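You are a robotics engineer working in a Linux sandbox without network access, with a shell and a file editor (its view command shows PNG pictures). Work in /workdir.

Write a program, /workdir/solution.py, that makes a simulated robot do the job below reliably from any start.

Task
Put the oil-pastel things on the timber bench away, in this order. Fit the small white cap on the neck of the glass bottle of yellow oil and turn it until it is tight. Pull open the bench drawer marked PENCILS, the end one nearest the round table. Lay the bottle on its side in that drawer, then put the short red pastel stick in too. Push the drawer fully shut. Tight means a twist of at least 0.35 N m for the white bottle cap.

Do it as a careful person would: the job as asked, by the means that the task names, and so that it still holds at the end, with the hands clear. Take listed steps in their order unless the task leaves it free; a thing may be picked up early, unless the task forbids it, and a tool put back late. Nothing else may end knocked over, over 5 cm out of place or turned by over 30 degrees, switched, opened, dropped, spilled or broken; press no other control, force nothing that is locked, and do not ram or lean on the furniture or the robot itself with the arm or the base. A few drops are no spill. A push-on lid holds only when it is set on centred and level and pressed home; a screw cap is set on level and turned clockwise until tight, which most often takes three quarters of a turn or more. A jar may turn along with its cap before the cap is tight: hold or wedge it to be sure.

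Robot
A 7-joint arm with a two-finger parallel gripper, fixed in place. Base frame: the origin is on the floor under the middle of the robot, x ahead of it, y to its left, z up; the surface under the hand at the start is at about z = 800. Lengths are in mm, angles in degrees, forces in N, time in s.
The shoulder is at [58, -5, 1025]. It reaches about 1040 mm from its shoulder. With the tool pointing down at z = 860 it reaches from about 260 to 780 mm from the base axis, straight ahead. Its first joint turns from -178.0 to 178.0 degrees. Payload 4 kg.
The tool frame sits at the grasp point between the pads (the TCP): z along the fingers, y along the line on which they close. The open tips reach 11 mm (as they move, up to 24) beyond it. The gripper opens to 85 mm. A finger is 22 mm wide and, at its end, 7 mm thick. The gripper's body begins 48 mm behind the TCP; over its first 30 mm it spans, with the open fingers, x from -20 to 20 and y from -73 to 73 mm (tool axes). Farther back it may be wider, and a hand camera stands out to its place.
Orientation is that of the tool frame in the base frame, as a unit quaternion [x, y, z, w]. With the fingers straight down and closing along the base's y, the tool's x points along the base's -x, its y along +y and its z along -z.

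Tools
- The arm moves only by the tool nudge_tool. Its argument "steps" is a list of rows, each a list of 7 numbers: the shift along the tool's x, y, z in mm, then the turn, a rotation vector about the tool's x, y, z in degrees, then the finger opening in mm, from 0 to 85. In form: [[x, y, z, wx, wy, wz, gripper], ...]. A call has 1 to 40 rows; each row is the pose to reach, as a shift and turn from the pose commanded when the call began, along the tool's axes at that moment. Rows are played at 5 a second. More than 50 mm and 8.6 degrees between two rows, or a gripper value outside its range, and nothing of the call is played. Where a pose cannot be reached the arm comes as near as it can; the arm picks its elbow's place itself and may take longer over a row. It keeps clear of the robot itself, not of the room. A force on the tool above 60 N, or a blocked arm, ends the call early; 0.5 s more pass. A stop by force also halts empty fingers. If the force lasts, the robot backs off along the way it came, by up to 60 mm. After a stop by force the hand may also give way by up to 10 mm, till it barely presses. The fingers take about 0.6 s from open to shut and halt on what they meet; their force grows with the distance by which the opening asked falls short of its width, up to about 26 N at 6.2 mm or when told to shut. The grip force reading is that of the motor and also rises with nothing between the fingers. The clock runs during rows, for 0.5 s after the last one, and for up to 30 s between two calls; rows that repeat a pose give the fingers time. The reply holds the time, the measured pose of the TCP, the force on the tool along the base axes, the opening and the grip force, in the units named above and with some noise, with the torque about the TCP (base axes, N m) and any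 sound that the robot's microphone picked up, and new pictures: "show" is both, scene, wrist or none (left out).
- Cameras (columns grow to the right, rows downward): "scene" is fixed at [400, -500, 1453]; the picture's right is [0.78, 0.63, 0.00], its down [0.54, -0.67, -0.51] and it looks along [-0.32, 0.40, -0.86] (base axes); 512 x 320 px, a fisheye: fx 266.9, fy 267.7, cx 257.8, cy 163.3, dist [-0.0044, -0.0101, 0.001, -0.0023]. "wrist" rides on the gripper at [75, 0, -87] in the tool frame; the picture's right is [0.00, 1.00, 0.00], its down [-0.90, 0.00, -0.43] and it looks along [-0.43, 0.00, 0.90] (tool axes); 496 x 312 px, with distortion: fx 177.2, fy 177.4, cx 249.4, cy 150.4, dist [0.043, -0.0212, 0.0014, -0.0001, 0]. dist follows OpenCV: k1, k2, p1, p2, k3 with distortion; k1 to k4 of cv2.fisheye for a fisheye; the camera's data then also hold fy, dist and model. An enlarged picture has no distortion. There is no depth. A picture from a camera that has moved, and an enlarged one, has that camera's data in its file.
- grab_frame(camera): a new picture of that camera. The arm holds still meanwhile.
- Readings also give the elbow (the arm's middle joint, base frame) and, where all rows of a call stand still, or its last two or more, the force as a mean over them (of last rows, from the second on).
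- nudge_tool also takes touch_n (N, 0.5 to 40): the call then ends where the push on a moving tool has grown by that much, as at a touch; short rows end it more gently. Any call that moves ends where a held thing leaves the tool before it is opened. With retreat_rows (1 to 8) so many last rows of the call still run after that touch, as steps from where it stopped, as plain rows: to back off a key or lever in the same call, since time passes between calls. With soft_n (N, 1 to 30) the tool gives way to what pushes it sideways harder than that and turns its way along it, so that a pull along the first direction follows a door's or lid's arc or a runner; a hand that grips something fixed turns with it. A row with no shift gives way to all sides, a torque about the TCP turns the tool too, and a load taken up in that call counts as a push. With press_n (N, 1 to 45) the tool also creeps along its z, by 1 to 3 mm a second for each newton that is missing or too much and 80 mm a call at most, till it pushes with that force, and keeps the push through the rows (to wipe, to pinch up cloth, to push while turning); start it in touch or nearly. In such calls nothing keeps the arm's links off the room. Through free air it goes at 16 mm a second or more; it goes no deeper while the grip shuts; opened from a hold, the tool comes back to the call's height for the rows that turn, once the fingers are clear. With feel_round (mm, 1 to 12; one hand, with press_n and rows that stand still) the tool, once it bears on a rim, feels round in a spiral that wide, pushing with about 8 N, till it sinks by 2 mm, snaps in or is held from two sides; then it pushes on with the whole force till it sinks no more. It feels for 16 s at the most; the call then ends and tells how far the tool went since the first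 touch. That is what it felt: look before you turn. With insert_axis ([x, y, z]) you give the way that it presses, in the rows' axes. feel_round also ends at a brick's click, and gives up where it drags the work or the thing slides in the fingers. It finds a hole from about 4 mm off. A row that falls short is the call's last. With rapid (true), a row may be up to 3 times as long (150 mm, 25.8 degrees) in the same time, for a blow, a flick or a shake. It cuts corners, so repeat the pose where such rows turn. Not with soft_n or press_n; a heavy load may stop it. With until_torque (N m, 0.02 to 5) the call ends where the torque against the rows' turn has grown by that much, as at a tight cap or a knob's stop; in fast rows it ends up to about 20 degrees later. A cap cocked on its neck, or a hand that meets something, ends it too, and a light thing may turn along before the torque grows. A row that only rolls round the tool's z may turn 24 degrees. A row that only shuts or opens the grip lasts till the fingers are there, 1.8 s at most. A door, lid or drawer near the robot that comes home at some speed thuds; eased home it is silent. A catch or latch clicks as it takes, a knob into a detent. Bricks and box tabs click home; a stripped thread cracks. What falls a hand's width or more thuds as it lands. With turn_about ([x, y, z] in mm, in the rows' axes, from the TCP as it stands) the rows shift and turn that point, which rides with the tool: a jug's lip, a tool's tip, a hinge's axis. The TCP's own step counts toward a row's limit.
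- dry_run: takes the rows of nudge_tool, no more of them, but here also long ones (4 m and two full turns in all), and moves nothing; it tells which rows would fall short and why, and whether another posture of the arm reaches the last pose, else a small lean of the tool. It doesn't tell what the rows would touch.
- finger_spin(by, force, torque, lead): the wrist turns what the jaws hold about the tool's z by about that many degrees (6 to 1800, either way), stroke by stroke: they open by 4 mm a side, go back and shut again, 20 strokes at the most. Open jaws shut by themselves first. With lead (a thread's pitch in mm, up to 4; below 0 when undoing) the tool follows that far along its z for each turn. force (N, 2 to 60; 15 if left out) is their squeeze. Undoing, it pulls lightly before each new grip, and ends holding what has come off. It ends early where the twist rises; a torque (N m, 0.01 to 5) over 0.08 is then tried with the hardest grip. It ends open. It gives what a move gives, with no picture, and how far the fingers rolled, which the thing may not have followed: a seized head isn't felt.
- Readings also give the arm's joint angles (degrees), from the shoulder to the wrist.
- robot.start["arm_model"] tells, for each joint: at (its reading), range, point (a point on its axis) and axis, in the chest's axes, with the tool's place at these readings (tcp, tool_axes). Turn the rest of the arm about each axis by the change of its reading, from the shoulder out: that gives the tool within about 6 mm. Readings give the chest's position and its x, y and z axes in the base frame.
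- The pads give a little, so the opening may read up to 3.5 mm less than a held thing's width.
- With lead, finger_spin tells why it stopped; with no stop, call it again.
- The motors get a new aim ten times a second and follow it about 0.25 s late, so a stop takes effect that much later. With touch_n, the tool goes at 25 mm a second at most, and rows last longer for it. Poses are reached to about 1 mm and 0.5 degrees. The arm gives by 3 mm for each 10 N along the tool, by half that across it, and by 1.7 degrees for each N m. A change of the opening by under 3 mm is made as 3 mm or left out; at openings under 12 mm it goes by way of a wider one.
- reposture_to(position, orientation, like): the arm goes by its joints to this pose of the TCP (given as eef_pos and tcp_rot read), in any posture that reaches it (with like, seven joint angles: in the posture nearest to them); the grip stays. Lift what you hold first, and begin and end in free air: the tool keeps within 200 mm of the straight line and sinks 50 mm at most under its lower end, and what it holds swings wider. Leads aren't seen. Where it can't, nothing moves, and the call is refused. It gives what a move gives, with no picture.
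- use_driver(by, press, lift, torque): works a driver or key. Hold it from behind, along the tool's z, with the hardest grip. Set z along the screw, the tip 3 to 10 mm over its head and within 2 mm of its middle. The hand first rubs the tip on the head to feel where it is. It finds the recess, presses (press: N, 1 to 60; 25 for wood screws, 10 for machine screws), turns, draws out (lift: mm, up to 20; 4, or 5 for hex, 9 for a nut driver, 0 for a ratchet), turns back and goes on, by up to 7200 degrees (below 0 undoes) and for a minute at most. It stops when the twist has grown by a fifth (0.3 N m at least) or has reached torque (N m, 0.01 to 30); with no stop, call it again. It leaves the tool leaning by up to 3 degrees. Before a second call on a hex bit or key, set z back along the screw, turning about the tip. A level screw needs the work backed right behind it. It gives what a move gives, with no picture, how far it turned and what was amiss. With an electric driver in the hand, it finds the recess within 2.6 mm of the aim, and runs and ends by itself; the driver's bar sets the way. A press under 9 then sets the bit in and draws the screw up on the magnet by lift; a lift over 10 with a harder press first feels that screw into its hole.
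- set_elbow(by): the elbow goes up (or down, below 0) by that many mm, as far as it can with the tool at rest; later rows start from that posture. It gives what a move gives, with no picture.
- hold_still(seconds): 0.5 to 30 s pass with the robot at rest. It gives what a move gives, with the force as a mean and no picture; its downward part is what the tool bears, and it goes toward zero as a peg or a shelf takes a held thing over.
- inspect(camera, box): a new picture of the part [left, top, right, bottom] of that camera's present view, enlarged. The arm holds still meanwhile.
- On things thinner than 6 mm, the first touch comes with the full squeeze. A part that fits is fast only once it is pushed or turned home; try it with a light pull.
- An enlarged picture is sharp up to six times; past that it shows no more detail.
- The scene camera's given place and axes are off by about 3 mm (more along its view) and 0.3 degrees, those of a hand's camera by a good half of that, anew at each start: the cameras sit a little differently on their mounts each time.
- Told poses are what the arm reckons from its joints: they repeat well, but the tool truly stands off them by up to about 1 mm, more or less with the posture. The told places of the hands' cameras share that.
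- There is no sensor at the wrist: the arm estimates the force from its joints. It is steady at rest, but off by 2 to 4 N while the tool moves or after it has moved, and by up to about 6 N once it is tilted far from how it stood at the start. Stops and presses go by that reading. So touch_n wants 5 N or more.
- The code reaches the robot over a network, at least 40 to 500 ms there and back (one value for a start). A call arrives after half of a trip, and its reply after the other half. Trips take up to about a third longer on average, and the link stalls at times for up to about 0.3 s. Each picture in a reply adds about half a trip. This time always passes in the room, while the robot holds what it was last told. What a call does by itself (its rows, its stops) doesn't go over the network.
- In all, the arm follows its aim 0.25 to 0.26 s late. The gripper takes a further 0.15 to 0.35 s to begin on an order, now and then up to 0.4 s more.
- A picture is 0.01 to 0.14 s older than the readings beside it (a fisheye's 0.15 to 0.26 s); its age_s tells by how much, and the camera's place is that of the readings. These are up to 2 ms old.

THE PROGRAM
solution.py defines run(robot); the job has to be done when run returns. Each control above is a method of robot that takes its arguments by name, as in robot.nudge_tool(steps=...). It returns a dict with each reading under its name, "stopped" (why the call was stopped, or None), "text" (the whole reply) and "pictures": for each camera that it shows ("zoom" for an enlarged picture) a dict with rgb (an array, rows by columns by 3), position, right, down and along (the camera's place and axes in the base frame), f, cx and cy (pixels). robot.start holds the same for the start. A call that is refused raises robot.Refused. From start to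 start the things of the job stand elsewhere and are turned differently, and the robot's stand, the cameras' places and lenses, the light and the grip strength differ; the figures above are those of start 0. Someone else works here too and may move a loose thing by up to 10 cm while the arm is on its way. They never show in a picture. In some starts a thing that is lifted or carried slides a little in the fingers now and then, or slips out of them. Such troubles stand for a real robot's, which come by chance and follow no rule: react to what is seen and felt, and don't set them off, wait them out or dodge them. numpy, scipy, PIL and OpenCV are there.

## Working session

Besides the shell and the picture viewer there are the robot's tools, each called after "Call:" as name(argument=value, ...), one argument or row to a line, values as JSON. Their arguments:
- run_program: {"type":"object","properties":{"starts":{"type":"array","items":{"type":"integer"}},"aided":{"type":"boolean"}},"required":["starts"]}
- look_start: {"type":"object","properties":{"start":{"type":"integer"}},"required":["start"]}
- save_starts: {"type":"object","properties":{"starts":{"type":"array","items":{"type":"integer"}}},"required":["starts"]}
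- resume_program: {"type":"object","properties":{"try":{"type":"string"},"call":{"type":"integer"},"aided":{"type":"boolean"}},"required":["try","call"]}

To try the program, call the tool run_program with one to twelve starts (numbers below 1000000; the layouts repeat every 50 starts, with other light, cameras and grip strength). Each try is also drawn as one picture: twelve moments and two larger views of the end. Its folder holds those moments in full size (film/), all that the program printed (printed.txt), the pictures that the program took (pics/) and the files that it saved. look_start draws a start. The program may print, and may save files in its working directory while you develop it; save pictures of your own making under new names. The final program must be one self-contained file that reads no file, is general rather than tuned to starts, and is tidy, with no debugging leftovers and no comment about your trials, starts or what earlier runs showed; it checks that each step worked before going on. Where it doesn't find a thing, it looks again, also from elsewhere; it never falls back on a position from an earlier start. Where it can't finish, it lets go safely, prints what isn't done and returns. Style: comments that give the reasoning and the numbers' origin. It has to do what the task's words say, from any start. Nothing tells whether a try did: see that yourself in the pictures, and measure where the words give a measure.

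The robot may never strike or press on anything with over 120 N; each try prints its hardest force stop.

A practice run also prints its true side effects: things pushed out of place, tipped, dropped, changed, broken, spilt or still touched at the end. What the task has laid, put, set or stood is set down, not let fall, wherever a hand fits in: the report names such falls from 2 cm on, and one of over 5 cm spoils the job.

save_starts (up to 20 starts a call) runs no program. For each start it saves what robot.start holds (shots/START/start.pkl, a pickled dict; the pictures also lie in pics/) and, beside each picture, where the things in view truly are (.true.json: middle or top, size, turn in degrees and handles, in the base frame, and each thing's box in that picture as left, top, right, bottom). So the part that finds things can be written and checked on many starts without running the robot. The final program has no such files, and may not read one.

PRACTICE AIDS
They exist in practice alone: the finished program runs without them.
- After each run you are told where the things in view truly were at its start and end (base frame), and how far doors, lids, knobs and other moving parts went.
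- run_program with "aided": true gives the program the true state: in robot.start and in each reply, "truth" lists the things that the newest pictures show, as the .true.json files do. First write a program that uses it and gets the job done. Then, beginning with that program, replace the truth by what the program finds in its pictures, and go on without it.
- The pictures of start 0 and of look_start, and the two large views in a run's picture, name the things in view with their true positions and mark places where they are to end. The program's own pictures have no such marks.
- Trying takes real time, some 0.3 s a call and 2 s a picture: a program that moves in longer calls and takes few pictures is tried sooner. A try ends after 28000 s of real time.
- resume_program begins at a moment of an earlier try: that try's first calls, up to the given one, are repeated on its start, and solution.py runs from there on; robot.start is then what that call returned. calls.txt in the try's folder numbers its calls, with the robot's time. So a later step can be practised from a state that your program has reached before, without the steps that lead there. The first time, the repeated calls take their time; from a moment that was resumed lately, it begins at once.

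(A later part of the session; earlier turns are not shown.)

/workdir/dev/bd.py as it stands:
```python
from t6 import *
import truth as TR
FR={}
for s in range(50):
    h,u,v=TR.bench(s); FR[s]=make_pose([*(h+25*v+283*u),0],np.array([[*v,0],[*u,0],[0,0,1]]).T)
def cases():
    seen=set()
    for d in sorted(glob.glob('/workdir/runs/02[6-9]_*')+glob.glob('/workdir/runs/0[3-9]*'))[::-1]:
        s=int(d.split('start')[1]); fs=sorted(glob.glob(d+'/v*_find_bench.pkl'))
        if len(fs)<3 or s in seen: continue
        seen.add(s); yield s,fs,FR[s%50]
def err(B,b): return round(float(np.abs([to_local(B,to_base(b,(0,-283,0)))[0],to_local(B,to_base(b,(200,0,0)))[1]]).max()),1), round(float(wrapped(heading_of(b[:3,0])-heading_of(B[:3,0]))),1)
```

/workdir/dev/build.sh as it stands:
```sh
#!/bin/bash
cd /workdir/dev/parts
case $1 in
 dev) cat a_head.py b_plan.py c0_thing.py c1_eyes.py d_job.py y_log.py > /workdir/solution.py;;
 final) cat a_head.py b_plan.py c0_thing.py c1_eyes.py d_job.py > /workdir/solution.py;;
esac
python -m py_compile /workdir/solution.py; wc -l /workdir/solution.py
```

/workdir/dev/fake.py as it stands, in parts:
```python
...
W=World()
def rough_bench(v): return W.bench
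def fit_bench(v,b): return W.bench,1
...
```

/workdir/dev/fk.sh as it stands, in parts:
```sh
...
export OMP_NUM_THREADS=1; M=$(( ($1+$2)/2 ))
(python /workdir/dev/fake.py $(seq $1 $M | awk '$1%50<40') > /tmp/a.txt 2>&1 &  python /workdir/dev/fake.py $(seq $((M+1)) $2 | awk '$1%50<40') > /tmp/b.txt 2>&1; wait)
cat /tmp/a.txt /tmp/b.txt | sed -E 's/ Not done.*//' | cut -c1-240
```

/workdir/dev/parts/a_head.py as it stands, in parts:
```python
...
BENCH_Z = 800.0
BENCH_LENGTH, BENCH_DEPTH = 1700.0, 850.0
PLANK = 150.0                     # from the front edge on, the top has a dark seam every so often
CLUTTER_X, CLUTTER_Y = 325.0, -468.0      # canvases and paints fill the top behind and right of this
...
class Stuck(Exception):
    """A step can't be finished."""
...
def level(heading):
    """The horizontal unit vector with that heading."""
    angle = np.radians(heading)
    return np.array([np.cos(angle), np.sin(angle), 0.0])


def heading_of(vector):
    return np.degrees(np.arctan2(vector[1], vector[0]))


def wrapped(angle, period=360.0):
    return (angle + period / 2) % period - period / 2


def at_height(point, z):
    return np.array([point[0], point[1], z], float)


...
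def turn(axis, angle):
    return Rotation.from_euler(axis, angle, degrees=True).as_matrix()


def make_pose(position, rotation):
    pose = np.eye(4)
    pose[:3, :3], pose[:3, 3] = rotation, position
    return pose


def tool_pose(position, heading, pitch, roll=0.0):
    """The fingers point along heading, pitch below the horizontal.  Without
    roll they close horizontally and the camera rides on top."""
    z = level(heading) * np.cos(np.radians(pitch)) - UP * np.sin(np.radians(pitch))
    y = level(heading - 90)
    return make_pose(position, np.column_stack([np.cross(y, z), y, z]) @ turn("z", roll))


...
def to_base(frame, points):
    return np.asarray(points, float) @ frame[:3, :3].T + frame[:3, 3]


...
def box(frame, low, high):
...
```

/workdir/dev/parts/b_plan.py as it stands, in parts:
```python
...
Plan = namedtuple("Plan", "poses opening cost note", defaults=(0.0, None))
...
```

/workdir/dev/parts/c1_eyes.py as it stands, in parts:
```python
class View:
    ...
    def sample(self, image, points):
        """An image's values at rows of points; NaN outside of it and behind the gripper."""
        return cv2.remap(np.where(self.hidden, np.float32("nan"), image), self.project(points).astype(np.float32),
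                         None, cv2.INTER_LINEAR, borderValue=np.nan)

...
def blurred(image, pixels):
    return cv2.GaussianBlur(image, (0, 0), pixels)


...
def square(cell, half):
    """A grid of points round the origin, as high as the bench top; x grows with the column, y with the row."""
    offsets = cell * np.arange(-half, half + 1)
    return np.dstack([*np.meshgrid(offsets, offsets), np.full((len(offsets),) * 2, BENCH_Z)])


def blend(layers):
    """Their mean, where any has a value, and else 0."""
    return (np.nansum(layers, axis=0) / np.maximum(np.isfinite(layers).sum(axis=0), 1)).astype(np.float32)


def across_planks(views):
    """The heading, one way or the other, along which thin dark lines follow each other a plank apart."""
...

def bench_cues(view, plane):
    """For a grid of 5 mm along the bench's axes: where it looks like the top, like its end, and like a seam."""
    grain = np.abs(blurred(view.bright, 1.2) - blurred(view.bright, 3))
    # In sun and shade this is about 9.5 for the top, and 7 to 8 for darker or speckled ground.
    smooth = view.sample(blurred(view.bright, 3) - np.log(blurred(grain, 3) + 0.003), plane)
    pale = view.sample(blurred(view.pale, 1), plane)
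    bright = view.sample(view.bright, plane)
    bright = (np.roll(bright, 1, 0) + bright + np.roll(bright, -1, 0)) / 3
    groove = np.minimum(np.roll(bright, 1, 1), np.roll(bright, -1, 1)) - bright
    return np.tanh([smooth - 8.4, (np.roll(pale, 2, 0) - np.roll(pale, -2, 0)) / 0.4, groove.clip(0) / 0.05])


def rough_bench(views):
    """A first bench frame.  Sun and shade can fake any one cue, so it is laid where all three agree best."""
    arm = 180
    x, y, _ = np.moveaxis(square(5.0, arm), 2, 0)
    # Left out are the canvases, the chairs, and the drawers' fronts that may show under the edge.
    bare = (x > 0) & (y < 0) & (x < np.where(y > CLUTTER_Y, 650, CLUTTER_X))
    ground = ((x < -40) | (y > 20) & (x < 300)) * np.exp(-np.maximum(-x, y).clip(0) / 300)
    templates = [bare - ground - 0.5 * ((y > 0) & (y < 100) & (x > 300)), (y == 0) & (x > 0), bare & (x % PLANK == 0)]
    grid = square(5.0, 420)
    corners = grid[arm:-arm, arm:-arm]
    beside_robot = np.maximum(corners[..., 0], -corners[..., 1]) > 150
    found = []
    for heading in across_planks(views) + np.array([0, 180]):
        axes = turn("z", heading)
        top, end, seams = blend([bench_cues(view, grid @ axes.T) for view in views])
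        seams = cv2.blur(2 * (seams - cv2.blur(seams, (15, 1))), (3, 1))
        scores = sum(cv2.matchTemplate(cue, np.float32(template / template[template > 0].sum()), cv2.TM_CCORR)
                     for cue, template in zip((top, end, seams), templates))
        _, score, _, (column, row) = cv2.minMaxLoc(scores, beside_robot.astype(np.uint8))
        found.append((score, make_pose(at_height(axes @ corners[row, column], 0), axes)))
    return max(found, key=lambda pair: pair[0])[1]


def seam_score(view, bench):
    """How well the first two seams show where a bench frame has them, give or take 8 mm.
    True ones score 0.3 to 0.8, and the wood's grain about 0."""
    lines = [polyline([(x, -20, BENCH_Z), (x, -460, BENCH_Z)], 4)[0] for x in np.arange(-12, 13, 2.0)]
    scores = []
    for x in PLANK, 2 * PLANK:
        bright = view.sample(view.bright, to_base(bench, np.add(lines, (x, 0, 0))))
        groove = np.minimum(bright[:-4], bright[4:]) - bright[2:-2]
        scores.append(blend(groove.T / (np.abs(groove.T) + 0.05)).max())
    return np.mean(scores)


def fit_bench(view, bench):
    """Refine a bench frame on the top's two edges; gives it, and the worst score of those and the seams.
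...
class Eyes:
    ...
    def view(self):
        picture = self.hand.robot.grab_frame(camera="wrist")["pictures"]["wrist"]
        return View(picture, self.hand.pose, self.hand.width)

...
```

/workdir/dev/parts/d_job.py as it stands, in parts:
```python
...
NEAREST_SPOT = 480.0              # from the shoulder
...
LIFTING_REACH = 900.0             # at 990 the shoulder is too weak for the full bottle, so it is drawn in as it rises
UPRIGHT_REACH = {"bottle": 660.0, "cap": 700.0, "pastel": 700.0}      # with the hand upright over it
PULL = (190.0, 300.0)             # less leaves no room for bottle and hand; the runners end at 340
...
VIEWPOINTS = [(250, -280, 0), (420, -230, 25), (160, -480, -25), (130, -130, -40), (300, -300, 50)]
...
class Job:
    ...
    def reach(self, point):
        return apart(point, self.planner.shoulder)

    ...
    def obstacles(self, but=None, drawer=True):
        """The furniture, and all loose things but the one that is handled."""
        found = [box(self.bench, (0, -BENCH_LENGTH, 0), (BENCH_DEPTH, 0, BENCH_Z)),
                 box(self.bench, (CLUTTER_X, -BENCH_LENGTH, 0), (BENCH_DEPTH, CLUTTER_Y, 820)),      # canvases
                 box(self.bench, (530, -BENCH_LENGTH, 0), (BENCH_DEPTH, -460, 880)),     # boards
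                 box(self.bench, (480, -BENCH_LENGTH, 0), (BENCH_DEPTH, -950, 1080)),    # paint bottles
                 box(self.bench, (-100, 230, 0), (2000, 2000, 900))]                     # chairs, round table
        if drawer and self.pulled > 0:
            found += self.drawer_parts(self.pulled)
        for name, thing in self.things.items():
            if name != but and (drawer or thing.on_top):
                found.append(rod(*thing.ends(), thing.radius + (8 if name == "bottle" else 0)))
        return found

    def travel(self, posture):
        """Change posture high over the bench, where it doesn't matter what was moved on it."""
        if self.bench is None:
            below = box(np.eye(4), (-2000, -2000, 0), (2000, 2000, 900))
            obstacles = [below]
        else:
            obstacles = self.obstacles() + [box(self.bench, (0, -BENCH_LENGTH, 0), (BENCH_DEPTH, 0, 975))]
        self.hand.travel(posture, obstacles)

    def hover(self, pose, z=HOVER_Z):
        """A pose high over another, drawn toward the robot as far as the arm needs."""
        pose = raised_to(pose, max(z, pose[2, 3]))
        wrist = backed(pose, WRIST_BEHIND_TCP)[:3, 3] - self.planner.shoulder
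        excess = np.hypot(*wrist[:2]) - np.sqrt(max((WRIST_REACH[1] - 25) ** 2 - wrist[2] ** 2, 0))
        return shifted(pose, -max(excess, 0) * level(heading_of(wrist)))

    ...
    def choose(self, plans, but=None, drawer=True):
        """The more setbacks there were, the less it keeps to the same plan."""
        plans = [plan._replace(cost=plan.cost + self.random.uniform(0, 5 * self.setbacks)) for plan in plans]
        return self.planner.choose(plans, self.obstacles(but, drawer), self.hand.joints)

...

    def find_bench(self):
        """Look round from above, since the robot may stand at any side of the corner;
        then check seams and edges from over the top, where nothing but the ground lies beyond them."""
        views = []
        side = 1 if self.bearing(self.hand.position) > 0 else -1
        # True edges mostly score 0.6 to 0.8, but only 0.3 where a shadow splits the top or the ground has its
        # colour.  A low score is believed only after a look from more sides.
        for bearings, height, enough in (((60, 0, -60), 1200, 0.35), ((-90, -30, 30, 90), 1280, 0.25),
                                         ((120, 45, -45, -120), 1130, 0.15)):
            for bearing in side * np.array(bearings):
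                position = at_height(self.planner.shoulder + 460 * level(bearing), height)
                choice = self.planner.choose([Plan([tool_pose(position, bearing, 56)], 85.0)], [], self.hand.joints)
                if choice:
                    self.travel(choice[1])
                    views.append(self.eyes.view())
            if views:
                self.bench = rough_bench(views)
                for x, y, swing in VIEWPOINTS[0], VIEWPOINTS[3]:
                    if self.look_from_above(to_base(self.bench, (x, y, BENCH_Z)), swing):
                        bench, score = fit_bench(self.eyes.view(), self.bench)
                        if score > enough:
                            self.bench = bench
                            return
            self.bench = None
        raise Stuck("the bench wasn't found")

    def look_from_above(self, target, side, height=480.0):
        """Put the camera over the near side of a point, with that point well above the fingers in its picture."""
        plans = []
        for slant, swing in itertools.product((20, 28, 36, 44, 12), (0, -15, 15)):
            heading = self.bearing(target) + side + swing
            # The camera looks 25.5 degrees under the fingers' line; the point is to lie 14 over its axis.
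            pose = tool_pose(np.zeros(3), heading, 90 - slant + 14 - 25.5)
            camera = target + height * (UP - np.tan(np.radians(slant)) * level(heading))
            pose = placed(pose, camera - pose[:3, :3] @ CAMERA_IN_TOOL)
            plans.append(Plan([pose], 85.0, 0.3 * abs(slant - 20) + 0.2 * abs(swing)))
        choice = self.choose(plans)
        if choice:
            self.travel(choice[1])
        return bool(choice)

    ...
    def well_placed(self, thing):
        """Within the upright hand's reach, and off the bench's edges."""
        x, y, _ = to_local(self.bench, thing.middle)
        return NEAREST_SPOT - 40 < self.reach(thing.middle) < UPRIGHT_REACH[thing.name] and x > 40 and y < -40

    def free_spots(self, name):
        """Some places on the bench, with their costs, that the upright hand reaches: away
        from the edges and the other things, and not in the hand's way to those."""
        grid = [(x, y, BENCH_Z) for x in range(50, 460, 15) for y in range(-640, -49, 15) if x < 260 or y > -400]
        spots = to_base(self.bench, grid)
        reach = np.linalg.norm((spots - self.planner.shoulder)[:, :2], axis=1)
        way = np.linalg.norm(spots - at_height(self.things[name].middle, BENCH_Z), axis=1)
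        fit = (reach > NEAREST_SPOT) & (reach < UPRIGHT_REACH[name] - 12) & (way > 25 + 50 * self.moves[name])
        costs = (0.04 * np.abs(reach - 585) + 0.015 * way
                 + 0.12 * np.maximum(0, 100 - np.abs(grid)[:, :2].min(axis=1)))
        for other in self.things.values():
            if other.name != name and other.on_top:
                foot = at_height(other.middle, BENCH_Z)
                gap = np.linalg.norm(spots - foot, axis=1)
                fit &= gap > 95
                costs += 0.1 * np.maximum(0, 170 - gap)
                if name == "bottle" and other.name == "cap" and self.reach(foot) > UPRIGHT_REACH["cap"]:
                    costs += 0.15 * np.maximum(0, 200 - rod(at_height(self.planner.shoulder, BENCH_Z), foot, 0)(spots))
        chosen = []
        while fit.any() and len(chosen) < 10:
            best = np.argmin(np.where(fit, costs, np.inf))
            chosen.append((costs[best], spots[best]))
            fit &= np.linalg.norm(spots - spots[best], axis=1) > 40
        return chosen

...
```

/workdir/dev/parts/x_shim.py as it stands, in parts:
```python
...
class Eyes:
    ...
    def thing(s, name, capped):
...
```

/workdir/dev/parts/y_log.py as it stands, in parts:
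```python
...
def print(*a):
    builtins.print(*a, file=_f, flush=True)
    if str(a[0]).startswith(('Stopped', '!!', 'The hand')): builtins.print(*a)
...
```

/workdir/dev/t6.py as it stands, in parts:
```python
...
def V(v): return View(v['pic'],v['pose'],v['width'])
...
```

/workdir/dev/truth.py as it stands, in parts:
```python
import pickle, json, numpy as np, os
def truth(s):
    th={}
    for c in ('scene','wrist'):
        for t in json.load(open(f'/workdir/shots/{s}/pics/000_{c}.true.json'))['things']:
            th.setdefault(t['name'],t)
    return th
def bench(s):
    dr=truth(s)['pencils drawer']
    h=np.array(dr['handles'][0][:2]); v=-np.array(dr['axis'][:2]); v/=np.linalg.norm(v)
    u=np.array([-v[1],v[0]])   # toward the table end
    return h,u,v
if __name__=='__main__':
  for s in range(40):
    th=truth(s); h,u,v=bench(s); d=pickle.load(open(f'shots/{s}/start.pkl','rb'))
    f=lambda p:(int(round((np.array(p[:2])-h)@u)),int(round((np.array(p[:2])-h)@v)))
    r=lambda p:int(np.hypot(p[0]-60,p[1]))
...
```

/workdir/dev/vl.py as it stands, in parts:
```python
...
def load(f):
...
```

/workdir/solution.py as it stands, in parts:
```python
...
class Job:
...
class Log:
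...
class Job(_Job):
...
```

View /workdir/view/m.png

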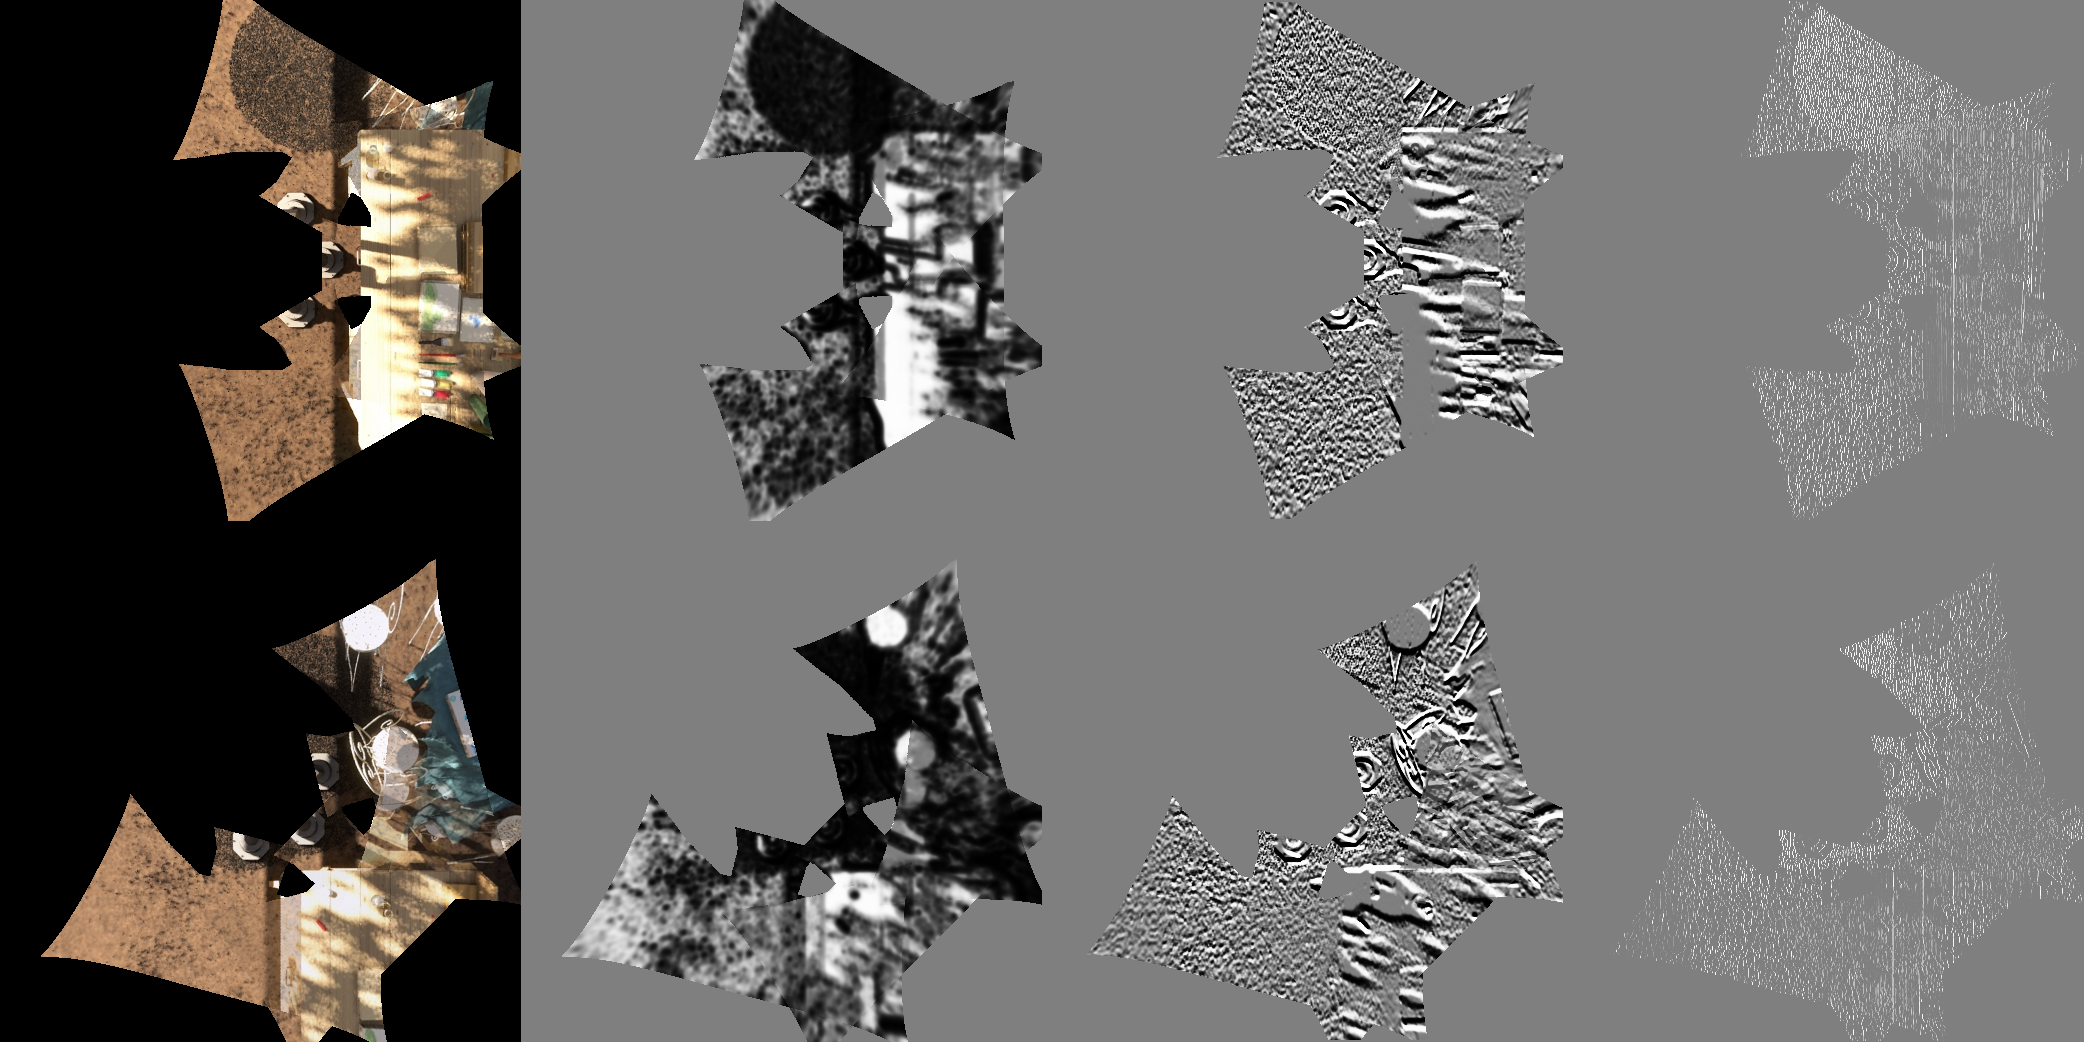

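```bash
cd /workdir/dev; nproc; free -g | head -2; cat > t59.py <<'E'
from bd import *
import sys,os
os.makedirs('/tmp/bm',exist_ok=True)
arm=180
x,y,_=np.moveaxis(square(5.0,arm),2,0)
bare=(x>0)&(y<0)&(x<np.where(y>CLUTTER_Y,650,CLUTTER_X)); N=bare.sum()
dec=np.exp(-np.maximum(-x,y).clip(0)/300)
def n(t): return t/t.sum()
T=[(0,bare/N),(0,-((x<-40)|(y>20)&(x<300))*dec/N) if 0 else (0,-(((x<-40)|(y>20)&(x<300))*dec)/N),(0,-0.5*((y>0)&(y<100)&(x>300))/N),
   (1,n((y==0)&(x>0))),(2,n(bare&(x%PLANK==0))),
   (0,-n((y>20)&(x>0)&(x<300))),(2,-n((y>0)&(x>0)&(x<=450)&(x%PLANK==0))),(3,n((x==0)&(y<0))),(3,-n((x==0)&(y>0))),(3,-n((x==0)&(y>0)&(y<400))),(1,n((y==0)&(x>0)&(x<300)))]
grid=square(5.0,420); corners=grid[arm:-arm,arm:-arm]; beside=np.maximum(corners[...,0],-corners[...,1])>150
def cues(view,plane):
    pale=view.sample(blurred(view.pale,1),plane)
    return np.vstack([bench_cues(view,plane),[np.tanh((np.roll(pale,-2,1)-np.roll(pale,2,1))/0.4)]])
for i,(s,fs,B) in enumerate(cases()):
    if i%2!=int(sys.argv[1]): continue
    views=[V(load(f)) for f in fs[:3]]; Tr=[];Fa=[]
    for heading in across_planks(views)+np.array([0,180]):
        axes=turn('z',heading); C=blend([cues(v,grid@axes.T) for v in views])
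        C[2]=cv2.blur(2*(C[2]-cv2.blur(C[2],(15,1))),(3,1))
        S=np.dstack([cv2.matchTemplate(C[c],np.float32(t),cv2.TM_CCORR) for c,t in T])
        d=np.linalg.norm((corners@axes.T-B[:3,3])[...,:2],axis=-1)+1000*(abs(wrapped(heading-heading_of(B[:3,0])))>5)
        Tr.append(S[d<22]); keep=np.zeros(d.shape,bool); rng=np.random.default_rng(0); ok=(d>45)&beside; Sf=S[ok]; k=np.zeros(len(Sf),bool)
        for _ in range(40):
            w=np.r_[np.ones(5),np.full(6,0.5)]*rng.uniform(0.2,1.8,11); w[5:]*=rng.random(6)<0.6
            k[np.argpartition(-Sf@w,60)[:60]]=True
        Fa.append(Sf[k])
    pickle.dump((np.vstack(Tr),np.vstack(Fa)),open(f'/tmp/bm/{s}.pkl','wb'))
E
export OMP_NUM_THREADS=1; time (python t59.py 0 & python t59.py 1; wait); cat > t60.py <<'E'
import pickle,glob,numpy as np
from scipy.optimize import minimize
np.set_printoptions(precision=2,suppress=True,linewidth=170)
D={int(f[8:-4]):pickle.load(open(f,'rb')) for f in glob.glob('/tmp/bm/*.pkl')}; print(len(D))
def marg(w): return {s:((T@w).max()-(F@w).max())/(T@w).max() for s,(T,F) in D.items()}
def show(w):
    m=marg(np.array(w,float)); o=sorted(m,key=m.get); print(np.array(w),' '.join(f'{s}:{m[s]:.2f}' for s in o[:9]),'med',round(np.median(list(m.values())),2))
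b=[1,1,1,1,1]
if __name__=='__main__':
  for e in ([0]*6,[.5,0,0,0,0,0],[1,0,0,0,0,0],[0,1,0,0,0,0],[0,0,1,0,0,0],[0,0,0,1,0,0],[0,0,1,1,0,0],[0,0,1,0,1,0],[0,0,.5,.5,0,0],[0,0,0,0,0,.5],[.5,1,1,1,0,0],[0,1,1,1,0,0]): show(b+e)
  def loss(v):
    m=np.array(list(marg(np.abs(v)).values())); return np.log(np.exp(-m/0.05).sum())
  r=minimize(loss,np.r_[b,[.3,.5,.5,.5,.2,.2]],method='Powell',options=dict(maxfev=2500)); w=np.abs(r.x); show(w/w[3])
E
python t60.py
```

```text
2
               total        used        free      shared  buff/cache   available
Mem:               3           0           3           0           0           3
160
[1 1 1 1 1 0 0 0 0 0 0] 48:-0.05 273:0.02 23:0.04 223:0.05 187:0.06 211:0.06 171:0.06 150:0.07 214:0.07 med 0.11
[1.  1.  1.  1.  1.  0.5 0.  0.  0.  0.  0. ] 48:-0.00 273:0.03 18:0.04 214:0.04 5253:0.04 139:0.05 14:0.05 23:0.05 179:0.05 med 0.1
[1 1 1 1 1 1 0 0 0 0 0] 48:-0.02 179:-0.02 275:-0.01 18:-0.00 268:0.00 286:0.01 284:0.01 214:0.02 5253:0.02 med 0.08
[1 1 1 1 1 0 1 0 0 0 0] 48:0.00 273:0.02 23:0.04 223:0.05 171:0.06 211:0.06 187:0.06 150:0.06 133:0.07 med 0.11
[1 1 1 1 1 0 0 1 0 0 0] 134:-0.15 262:-0.15 188:-0.13 8:-0.06 5253:-0.06 165:-0.05 159:-0.03 284:-0.03 162:-0.03 med 0.2
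[1 1 1 1 1 0 0 0 1 0 0] 48:-0.44 162:-0.24 134:-0.20 284:-0.10 203:-0.04 212:-0.04 12:-0.02 179:0.00 202:0.00 med 0.09
[1 1 1 1 1 0 0 1 1 0 0] 262:-0.16 8:-0.11 134:-0.09 284:-0.09 162:-0.08 159:-0.07 165:-0.03 166:-0.01 209:0.00 med 0.21
[1 1 1 1 1 0 0 1 0 1 0] 262:-0.26 8:-0.17 162:-0.11 284:-0.10 159:-0.09 165:-0.09 273:-0.08 287:-0.02 134:-0.01 med 0.22
[1.  1.  1.  1.  1.  0.  0.  0.5 0.5 0.  0. ] 134:-0.05 262:-0.01 8:0.01 165:0.02 162:0.03 5253:0.03 284:0.05 273:0.06 166:0.06 med 0.22
[1.  1.  1.  1.  1.  0.  0.  0.  0.  0.  0.5] 273:0.03 214:0.03 14:0.03 216:0.03 281:0.03 213:0.03 181:0.04 23:0.04 13:0.04 med 0.09
[1.  1.  1.  1.  1.  0.5 1.  1.  1.  0.  0. ] 284:-0.11 162:-0.09 134:-0.07 8:-0.07 262:-0.05 165:-0.04 5253:-0.02 139:0.01 159:0.03 med 0.21
[1 1 1 1 1 0 1 1 1 0 0] 262:-0.12 284:-0.10 134:-0.09 162:-0.08 8:-0.06 165:-0.04 159:-0.03 5253:0.01 273:0.03 med 0.22
[0.9  0.   0.   1.   3.92 0.   0.99 0.43 0.   0.   0.34] 281:0.13 139:0.13 131:0.14 273:0.15 22:0.15 231:0.15 165:0.17 134:0.17 5253:0.17 med 0.28
real	4m15.195s
user	7m46.755s
sys	0m25.310s
```

```bash
cd /workdir/dev; python - <<'E'
from t60 import *
for w in ([1,0,0,1,4,0,1,0.4,0,0,0.3],[1,0,0,1,4,0,1,0,0,0,0],[1,1,1,1,3,0,1,0,0,0,0],[1,1,1,1,3,0,2,0,0,0,0],[1,1,0,1,3,0,1,0,0,0,0],[1,.5,0,1,3,0,1,0,0,0,0],[1,0,0,1,3,0,1,0,0,0,0],[1,0,0,1,3,0,2,0,0,0,0],[1,0,0,1,3,0,1.5,0.4,0.4,0,0],[1,0,0,1.3,4,0,1,0.4,0,0,0],[1,0,0,1.3,4,0,2,0.4,0,0,0],[1,0,0,1.3,4,0,2,0.4,0.4,0,0],[1,1,0,1.3,4,0,2,0.4,0.4,0,0],[1,0,0,1.3,4,0.3,2,0.4,0,0,0],[1,1,1,1,3,0,0,0,0,0,0]):
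    show(w); m=marg(np.array(w,float)); print('      48:',round(m[48],2),'289:',round(m[289],2))
T,F=D[48]; w=np.array([1,1,1,1,1,0,0,0,0,0,0]); print(T[np.argmax(T@w)],F[np.argmax(F@w)])
print(np.percentile([T[np.argmax(T@w)] for T,F in D.values()],[0,5,50,95],axis=0))
E
```

```text
160
[1.  0.  0.  1.  4.  0.  1.  0.4 0.  0.  0.3] 281:0.13 139:0.14 273:0.14 131:0.15 231:0.15 22:0.16 128:0.17 5253:0.18 134:0.18 med 0.28
      48: 0.18 289: 0.23
[1 0 0 1 4 0 1 0 0 0 0] 128:0.02 175:0.05 289:0.06 286:0.06 7:0.06 227:0.07 225:0.08 136:0.09 177:0.09 med 0.19
      48: 0.15 289: 0.06
[1 1 1 1 3 0 1 0 0 0 0] 128:0.03 227:0.07 7:0.08 286:0.09 203:0.09 177:0.09 229:0.10 305:0.10 48:0.10 med 0.18
      48: 0.1 289: 0.11
[1 1 1 1 3 0 2 0 0 0 0] 128:0.04 227:0.06 203:0.08 286:0.09 7:0.09 177:0.09 305:0.10 229:0.10 273:0.10 med 0.18
      48: 0.11 289: 0.11
[1 1 0 1 3 0 1 0 0 0 0] 128:0.04 227:0.08 7:0.09 286:0.09 203:0.10 177:0.10 48:0.10 273:0.10 305:0.11 med 0.18
      48: 0.1 289: 0.12
[1.  0.5 0.  1.  3.  0.  1.  0.  0.  0.  0. ] 128:0.04 227:0.08 286:0.09 7:0.09 289:0.09 175:0.10 203:0.10 177:0.10 305:0.11 med 0.19
      48: 0.13 289: 0.09
[1 0 0 1 3 0 1 0 0 0 0] 128:0.04 289:0.06 286:0.08 175:0.09 7:0.09 227:0.09 203:0.10 273:0.11 177:0.11 med 0.2
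      48: 0.17 289: 0.06
[1 0 0 1 3 0 2 0 0 0 0] 128:0.04 289:0.05 286:0.08 227:0.09 175:0.09 203:0.10 7:0.10 273:0.11 177:0.11 med 0.2
      48: 0.19 289: 0.05
[1.  0.  0.  1.  3.  0.  1.5 0.4 0.4 0.  0. ] 159:0.07 134:0.09 273:0.10 209:0.12 139:0.13 262:0.13 165:0.14 5253:0.16 284:0.16 med 0.25
      48: 0.17 289: 0.16
[1.  0.  0.  1.3 4.  0.  1.  0.4 0.  0.  0. ] 134:0.09 209:0.09 128:0.11 262:0.13 159:0.13 273:0.14 5253:0.14 286:0.15 48:0.15 med 0.24
      48: 0.15 289: 0.15
[1.  0.  0.  1.3 4.  0.  2.  0.4 0.  0.  0. ] 134:0.08 128:0.11 159:0.12 262:0.13 273:0.14 209:0.14 286:0.14 139:0.15 5253:0.15 med 0.24
      48: 0.16 289: 0.15
[1.  0.  0.  1.3 4.  0.  2.  0.4 0.4 0.  0. ] 134:0.08 159:0.10 128:0.11 262:0.13 284:0.13 289:0.13 273:0.14 212:0.14 139:0.14 med 0.25
      48: 0.17 289: 0.13
[1.  1.  0.  1.3 4.  0.  2.  0.4 0.4 0.  0. ] 134:0.07 128:0.10 48:0.12 284:0.13 262:0.13 227:0.13 303:0.14 7:0.14 8:0.14 med 0.22
      48: 0.12 289: 0.17
[1.  0.  0.  1.3 4.  0.3 2.  0.4 0.  0.  0. ] 134:0.05 128:0.09 262:0.10 286:0.11 284:0.11 5253:0.11 139:0.12 229:0.14 165:0.14 med 0.23
      48: 0.15 289: 0.18
[1 1 1 1 3 0 0 0 0 0 0] 128:0.03 7:0.07 227:0.08 286:0.09 177:0.09 48:0.09 203:0.09 229:0.10 175:0.10 med 0.17
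      48: 0.09 289: 0.12
[-0.08  0.47  0.03  0.32  0.21  0.19 -0.    0.48  0.    0.    0.89] [ 0.16  0.37  0.01  0.37  0.1   0.09 -0.16  0.36 -0.44 -0.8   0.59]
[[-0.08  0.2   0.01  0.24  0.08  0.08 -0.03 -0.39 -0.14 -0.2   0.5 ]
 [ 0.2   0.28  0.01  0.34  0.13  0.18 -0.02  0.24 -0.08 -0.13  0.61]
 [ 0.48  0.47  0.02  0.53  0.18  0.36 -0.    0.67 -0.    0.    0.97]
 [ 0.63  0.56  0.04  0.84  0.25  0.78  0.01  0.86  0.08  0.12  1.  ]]
```

```bash
cd /workdir/dev/parts; python - <<'E'
s=open('c1_eyes.py').read()
a=s.index('def bench_cues'); b=s.index('def seam_score')
s=s[:a]+'''def bench_cues(view, plane):
    """For a grid of 5 mm along the bench's axes: where it looks like the top, its end, its front edge, and a seam."""
    grain = np.abs(blurred(view.bright, 1.2) - blurred(view.bright, 3))
    # In sun and shade this is about 9.5 for the top, and 7 to 8 for darker or speckled ground.
    smooth = view.sample(blurred(view.bright, 3) - np.log(blurred(grain, 3) + 0.003), plane)
    pale = view.sample(blurred(view.pale, 1), plane)
    bright = view.sample(view.bright, plane)
    bright = (np.roll(bright, 1, 0) + bright + np.roll(bright, -1, 0)) / 3
    groove = np.minimum(np.roll(bright, 1, 1), np.roll(bright, -1, 1)) - bright
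    return np.tanh([smooth - 8.4, (np.roll(pale, 2, 0) - np.roll(pale, -2, 0)) / 0.4,
                    (np.roll(pale, -2, 1) - np.roll(pale, 2, 1)) / 0.4, groove.clip(0) / 0.05])


def rough_benches(views):
    """First bench frames, the likeliest first.  Sun and shade can fake any one cue, so
    they are laid where all agree best; the seams, which are hardest to fake, count most."""
    arm = 180
    x, y, _ = np.moveaxis(square(5.0, arm), 2, 0)
    bare = (x > 0) & (y < 0) & (x < np.where(y > CLUTTER_Y, 650, CLUTTER_X))
    left, seam = (y == 0) & (x > 0), (x % PLANK == 0) & (x > 0)
    grid = square(5.0, 420)
    corners = grid[arm:-arm, arm:-arm]
    found = []
    for heading in across_planks(views) + np.array([0, 180]):
        axes = turn("z", heading)
        top, end, front, seams = blend([bench_cues(view, grid @ axes.T) for view in views])
        seams = cv2.blur(2 * (seams - cv2.blur(seams, (15, 1))), (3, 1))
        # Seams that run on past an end show that to be only a shadow.
        terms = [(top, bare, 1), (end, left, 1), (end, left & (x < 300), 0.3), (front, (x == 0) & (y < 0), 0.4),
                 (seams, seam & bare, 4), (seams, seam & (y > 0) & (x < 500), -1)]
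        scores = sum(cv2.matchTemplate(cue, np.float32(weight * where / where.sum()), cv2.TM_CCORR)
                     for cue, where, weight in terms)
        scores[np.maximum(corners[..., 0], -corners[..., 1]) <= 150] = -np.inf      # the robot stands beside the bench
        for _ in range(3):
            corner = corners[np.unravel_index(np.argmax(scores), scores.shape)]
            found.append((scores.max(), make_pose(at_height(axes @ corner, 0), axes)))
            scores[np.linalg.norm(corners - corner, axis=-1) < 100] = -np.inf
    return [frame for _, frame in sorted(found, key=lambda pair: -pair[0])]


'''+s[b:]
open('c1_eyes.py','w').write(s)

s=open('d_job.py').read()
a=s.index('    def find_bench'); b=s.index('    def look_from_above')
s=s[:a]+'''    def find_bench(self):
        """Look round from above, since the robot may stand at any side of the corner;
        then check seams and edges from over the top, where nothing but the ground lies beyond them."""
        views, fits = [], []
        side = 1 if self.bearing(self.hand.position) > 0 else -1
        # True edges mostly score 0.6 to 0.8, but only 0.3 where a shadow splits the top or the ground has its
        # colour.  A low score is believed only after a look from more sides, and if other corners fit worse.
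        for bearings, height, corners, enough in (((60, 0, -60), 1200, 1, 0.35), ((-90, -30, 30, 90), 1280, 3, 0.28),
                                                  ((120, 45, -45, -120), 1130, 3, 0.15)):
            for bearing in side * np.array(bearings):
                position = at_height(self.planner.shoulder + 460 * level(bearing), height)
                choice = self.choose([Plan([tool_pose(position, bearing, 56)], 85.0)])
                if choice:
                    self.travel(choice[1])
                    views.append(self.eyes.view())
            for x, y, swing in VIEWPOINTS[0], VIEWPOINTS[3]:
                for rough in rough_benches(views)[:corners]:
                    if self.look_from_above(to_base(rough, (x, y, BENCH_Z)), swing):
                        fits.append(fit_bench(self.eyes.view(), rough))
                bench, score = max(fits, key=lambda fitted: fitted[1], default=(None, 0))
                if score > enough:
                    self.bench = bench
                    return
        raise Stuck("the bench wasn't found")

'''+s[b:]
s=s.replace('''            for x, y, swing in VIEWPOINTS[0], VIEWPOINTS[3]:
                for rough in rough_benches(views)[:corners]:
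''','''            likely = rough_benches(views)[:corners] if views else []
            for x, y, swing in VIEWPOINTS[0], VIEWPOINTS[3]:
                for rough in likely:
''')
old=s[s.index('        if self.bench is None:\n            below'):s.index('    def hover')]
s=s.replace(old,'''        over_top = [] if self.bench is None else [box(self.bench, (0, -BENCH_LENGTH, 0), (BENCH_DEPTH, 0, 975))]
        self.hand.travel(posture, self.obstacles() + over_top)

''')
old='''        """The furniture, and all loose things but the one that is handled."""
'''
s=s.replace(old,old+'''        if self.bench is None:        # it might be anywhere
            return [box(np.eye(4), (-2000, -2000, 0), (2000, 2000, 900))]
''')
old='''        return NEAREST_SPOT - 40 < self.reach(thing.middle) < UPRIGHT_REACH[thing.name] and x > 40 and y < -40
'''
assert old in s
s=s.replace(old,old.replace('x > 40 and y < -40','x > 36 and y < -36'))
old='''for x in range(50, 460, 15) for y in range(-640, -49, 15) if x < 260 or y > -400]'''
assert old in s
s=s.replace(old,'''for x in range(44, 460, 8) for y in range(-644, -43, 8) if x < 260 or y > -400]''')
s=s.replace('UPRIGHT_REACH[name] - 12)','UPRIGHT_REACH[name] - 10)').replace('UPRIGHT_REACH = {"bottle": 660.0','UPRIGHT_REACH = {"bottle": 665.0')
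open('d_job.py','w').write(s)
E
cd ..; sed -i 's/def rough_bench(v): return W.bench/def rough_benches(v): return [W.bench]/' fake.py; sed -i "s/ | awk '\$1%50<40'//g" fk.sh; cat fk.sh; export OMP_NUM_THREADS=1; time ./fk.sh 40 49
```

```text
#!/bin/bash
# fk.sh A B : run fake on A..B in two halves
export OMP_NUM_THREADS=1; M=$(( ($1+$2)/2 ))
(python /workdir/dev/fake.py $(seq $1 $M) > /tmp/a.txt 2>&1 &  python /workdir/dev/fake.py $(seq $((M+1)) $2) > /tmp/b.txt 2>&1; wait)
cat /tmp/a.txt /tmp/b.txt | sed -E 's/ Not done.*//' | cut -c1-240
40 t266 cpu10/2 c22 j18 fin0 fin0 fin0 B:bottle34 cap1 lay8 [bottle -143,37 h0 pull 300] put9
41 t259 cpu8/1 c17 j16 fin0 fin0 fin0 B:bottle22 cap0 lay7 [bottle -122,50 h-150 pull 300] put12
42 t266 cpu8/2 c21 j14 fin0 fin0 fin0 B:bottle45 cap1 lay10 [bottle -124,37 h180 pull 300] put11
43 t282 cpu11/2 c17 j14 fin0 fin0 fin0 B:bottle12 cap=X B:cap12 cap1 lay6 [bottle -145,50 h-30 pull 300] put6
44 t254 cpu11/2 c19 j14 fin0 fin0 fin0 cap=X B:cap22 cap1 lay14 [bottle -166,-50 h30 pull 300] put3
45 t282 cpu9/2 c16 j11 fin0 fin0 fin0 B:bottle48 cap=X B:cap22 cap1 lay5 [bottle -143,37 h0 pull 300] put4
46 t289 cpu13/2 c22 j18 fin0 fin0 fin0 B:bottle21 cap1 lay8 [bottle -143,37 h0 pull 300] put=X B:pastel18 put4
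47 t283 cpu10/2 c9 j11 fin0 fin0 fin0 B:bottle14 cap=X B:cap12 cap1 lay15 [bottle -92,-27 h120 pull 230] put8
48 t286 cpu12/2 c14 j12 fin0 fin0 fin0 cap=X B:cap=X B:bottle14 cap=X B:cap16 cap1 lay8 [bottle -166,-50 h30 pull 300] put11
49 t249 cpu10/2 c14 j8 fin0 fin0 fin0 cap=X B:cap12 cap1 lay6 [bottle -145,50 h-30 pull 300] put8
real	0m53.460s
user	1m39.621s
sys	0m0.326s
```

```bash
cd /workdir/dev; export OMP_NUM_THREADS=1; (./fk.sh 0 99 > /tmp/all1.txt; ./fk.sh 100 199 > /tmp/all2.txt; python fake.py $(seq 245 100 995) $(seq 1045 100 1545) > /tmp/c.txt 2>&1 & python fake.py $(seq 295 100 995) $(seq 1095 100 1545) > /tmp/d.txt 2>&1; wait; echo done)
```

```text
Still running in the background as job /tmp/bash_jobs.1000/ec287c1521f8 (pid 15190).
```

```bash
cat /tmp/all1.txt /tmp/all2.txt | grep -c '^[0-9]'; cat /tmp/all1.txt /tmp/all2.txt | grep -A1 'Stopped\|Error\|Traceback' | grep -v '^--'; echo WARN; cat /tmp/all1.txt /tmp/all2.txt | grep '!!'; echo 45s; cat /tmp/c.txt /tmp/d.txt | sed -E 's/ Not done.*//; s/fin0 //g' | cut -c1-220
```

```text
200
WARN
45s
245 t283 cpu10/2 c16 j11 B:bottle39 cap=X B:cap18 cap0 lay5 [bottle -143,37 h0 pull 300] put4 MOVE:pastel put4
345 t297 cpu8/1 c17 j14 B:bottle62 MOVE:bottle B:bottle62 cap=X B:cap45 cap1 lay6 [bottle -145,-50 h30 pull 300] put2
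445 t296 cpu8/1 c16 j11 cap=X B:cap=X B:bottle33 MOVE:bottle B:bottle34 cap=X B:cap20 cap3 lay5 [bottle -143,37 h0 pull 300] put14
545 t310 cpu11/2 c16 j11 B:bottle35 cap=X B:cap18 MOVE:cap cap5 lay5 [bottle -143,37 h0 pull 300] put=X B:pastel31 put6
645 t290 cpu9/2 c16 j11 B:bottle36 MOVE:bottle cap=X B:cap=X B:bottle38 cap=X B:cap18 cap0 lay5 [bottle -143,37 h0 pull 300] put9
745 t311 cpu12/1 c16 j11 B:bottle35 cap=X B:cap20 cap0 lay5 [bottle -143,37 h0 pull 300] put=X B:pastel28 put2 MOVE:pastel put2
845 t290 cpu10/1 c20 j15 B:bottle53 cap=X B:cap20 cap0 lay5 MOVE:bottle lay6 [bottle -166,-50 h30 pull 300] put3
945 t282 cpu8/1 c16 j11 B:bottle36 cap=X B:cap18 cap0 lay5 [bottle -143,37 h0 pull 300] put4
1045 t339 cpu9/1 c17 j15 B:bottle42 LY=X B:cap30 LY=X B:pastel20 LY35 cap2 lay6 [bottle -145,-50 h30 pull 300] put3
Stopped: the cap is out of reach.
1145 t222 cpu5/1 c15 j12 B:bottle28 LY=X B:cap19 LY=X B:pastel=X B:cap59 LY64 cap1 INV=X B:pastel=X B:bottle=X B:cap61 INV=X B:pastel30 INV=X B:bottle=X B:pastel=X B:cap=X
Stopped: the cap is out of reach.
1245 t105 cpu2/1 c15 j13 B:bottle36 INV=X B:cap18 INV=X B:pastel50 INV=X B:cap=X B:bottle=X B:pastel=X
1345 t391 cpu12/1 c17 j15 B:bottle52 LY32 cap2 INV45 LY29 cap5 lay6 [bottle -145,-50 h30 pull 300] put=X B:pastel23 put2
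Stopped: the cap is out of reach.
1445 t215 cpu6/1 c5 j10 B:bottle39 LY=X B:cap30 LY64 cap4 INV=X B:pastel=X B:cap58 INV=X B:pastel34 INV=X B:bottle=X B:pastel28 INV=X B:bottle=X B:cap=X B:pastel=X
1545 t351 cpu10/1 c17 j15 B:bottle25 INV40 LY29 cap7 lay6 [bottle -145,-50 h30 pull 300] put=X B:pastel36 put3
295 t285 cpu9/1 c17 j12 B:bottle44 cap=X B:cap18 cap0 lay5 MOVE:bottle lay5 [bottle -145,50 h-30 pull 300] put10
395 t290 cpu8/1 c16 j11 B:bottle=X B:pastel22 B:bottle=X B:cap16 MOVE:cap B:bottle36 cap3 lay5 [bottle -143,37 h0 pull 300] put2
495 t312 cpu10/1 c15 j11 B:bottle36 MOVE:bottle B:bottle33 cap=X B:cap18 cap0 lay5 [bottle -143,37 h0 pull 300] put=X B:pastel32 put6
595 t319 cpu12/1 c16 j11 B:bottle35 cap=X B:cap18 cap0 lay5 [bottle -143,37 h0 pull 300] put=X B:pastel26 put8 MOVE:pastel put14
695 t373 cpu12/1 c16 j11 B:bottle34 cap=X B:cap18 cap0 MOVE:bottle B:bottle23 cap0 lay5 [bottle -143,37 h0 pull 300] put=X B:pastel34 put3
795 t281 cpu9/1 c16 j11 B:bottle36 cap=X B:cap20 cap0 lay5 [bottle -143,37 h0 pull 300] put6 MOVE:pastel put7
895 t317 cpu9/1 c15 j11 B:bottle47 cap=X B:cap18 MOVE:cap cap=X B:cap19 cap0 lay5 [bottle -143,37 h0 pull 300] put=X B:pastel37 put6
995 t312 cpu9/1 c16 j11 B:bottle=X B:pastel27 MOVE:pastel B:bottle38 cap=X B:cap24 cap2 lay5 [bottle -143,37 h0 pull 300] put=X B:pastel28 put4
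1095 t367 cpu9/1 c14 j14 B:bottle38 INV=X B:cap27 INV=X B:pastel20 INV48 LY33 cap4 lay6 [bottle -145,-50 h30 pull 300] put3
1195 t333 cpu9/1 c17 j12 B:bottle23 LY25 cap5 lay5 [bottle -145,-50 h30 pull 300] put=X B:pastel32 put3
Stopped: the cap is out of reach.
1295 t115 cpu3/1 c26 j24 B:bottle=X B:pastel17 B:bottle=X B:cap17 B:bottle=X B:pastel19 B:bottle31 LY=X B:cap=X B:bottle=X B:pastel=X
1395 t358 cpu9/1 c13 j14 B:bottle=X B:pastel30 B:bottle=X B:cap15 B:bottle31 INV50 LY36 cap6 lay6 [bottle -145,-50 h30 pull 300] put3
1495 t385 cpu11/1 c17 j14 B:bottle38 LY24 cap3 INV42 LY28 cap2 lay6 [bottle -145,-50 h30 pull 300] put=X B:pastel27 put2
```

```bash
cd /workdir/dev; cat > t61.py <<'E'
from bd import *
import sys,time
out=[]
for i,(s,fs,B) in enumerate(cases()):
    if i%2!=int(sys.argv[1]): continue
    t=time.time(); R=rough_benches([V(load(f)) for f in fs[:3]]); e=err(B,R[0]); out.append((e[0],abs(e[1]),s,round(time.time()-t,1)))
print(len(out),sorted(out)[::-1][:6],max(o[1] for o in out))
E
export OMP_NUM_THREADS=1; python t61.py 0 & python t61.py 1; wait; ./build.sh dev
```

```text
80 [(19.1, 0.0, 162, 2.2), (10.0, 0.0, 302, 2.3), (10.0, 0.0, 178, 2.2), (10.0, 0.0, 166, 1.9), (10.0, 0.0, 155, 2.0), (9.7, 0.0, 286, 2.3)] 1.5
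80 [(14.6, 0.0, 272, 2.3), (10.0, 0.0, 279, 2.2), (10.0, 0.0, 252, 2.3), (10.0, 0.0, 231, 2.5), (10.0, 0.0, 202, 2.4), (9.6, 0.0, 289, 2.1)] 0.5
1759 /workdir/solution.py
```

Call:
run_program(
  starts=[45,48],
  aided=true,
)

```text
start 45: the program ran to its end; ended at 318 s after 175 calls; force stops 0; side effects: none; picture: runs/056_start45/film.png
truly, at the start (base frame, mm): linseed oil bottle middle [313.0, 778.0, 871.0], turned -107.0 degrees; pencils drawer middle [232.0, 797.0, 670.0], slid to 0.0 (shut 0.0, open 340.0); dark red pastel middle [238.0, 609.0, 806.0], turned -80.0 degrees
truly, at the end (base frame, mm): pencils drawer middle [232.0, 797.0, 670.0], slid to 0.0 (shut 0.0, open 340.0)
truly, parts that move: pencils drawer slides from 0 (shut) to 340 (open) mm: 0 at the start, 0 to 298.6 on the way, 0 at the end; rags drawer slides from 0 (shut) to 340 (open) mm: 0 at the start, 0 to 0 on the way, 0 at the end

start 48: the program ran to its end; ended at 325 s after 171 calls; force stops 0; side effects: none; picture: runs/056_start48/film.png
truly, at the start (base frame, mm): linseed oil bottle middle [556.0, 420.0, 871.0], turned -20.0 degrees; pencils drawer middle [697.0, 367.0, 670.0], slid to 0.0 (shut 0.0, open 340.0); dark red pastel middle [813.0, 314.0, 806.0], turned -66.0 degrees
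truly, at the end (base frame, mm): pencils drawer middle [697.0, 367.0, 670.0], slid to -0.0 (shut 0.0, open 340.0)
truly, parts that move: pencils drawer slides from 0 (shut) to 340 (open) mm: 0 at the start, 0 to 298 on the way, -0 at the end; rags drawer slides from 0 (shut) to 340 (open) mm: 0 at the start, 0 to 0 on the way, 0 at the end
```

```bash
cd /workdir/dev; grep BENCH ../runs/056_*/log.txt; cat >> ../solution.py <<'E'

_rb = rough_benches
def rough_benches(views):
    R = _rb(views); return [R[1], R[2], R[0]]
def run(robot):
    np.set_printoptions(precision=1, suppress=True)
    j = Job(Log(robot)); j.find_bench(); builtins.print('bench', j.bench[:2, 3], round(heading_of(j.bench[:3, 0]), 1))
E
```

```text
../runs/056_start45/log.txt:  BENCH [-52. 603.] 90.2 0.67
../runs/056_start48/log.txt:  BENCH [496.5 656. ] 0.0 0.04
../runs/056_start48/log.txt:  BENCH [493.5 656. ] 0.0 0.47
```

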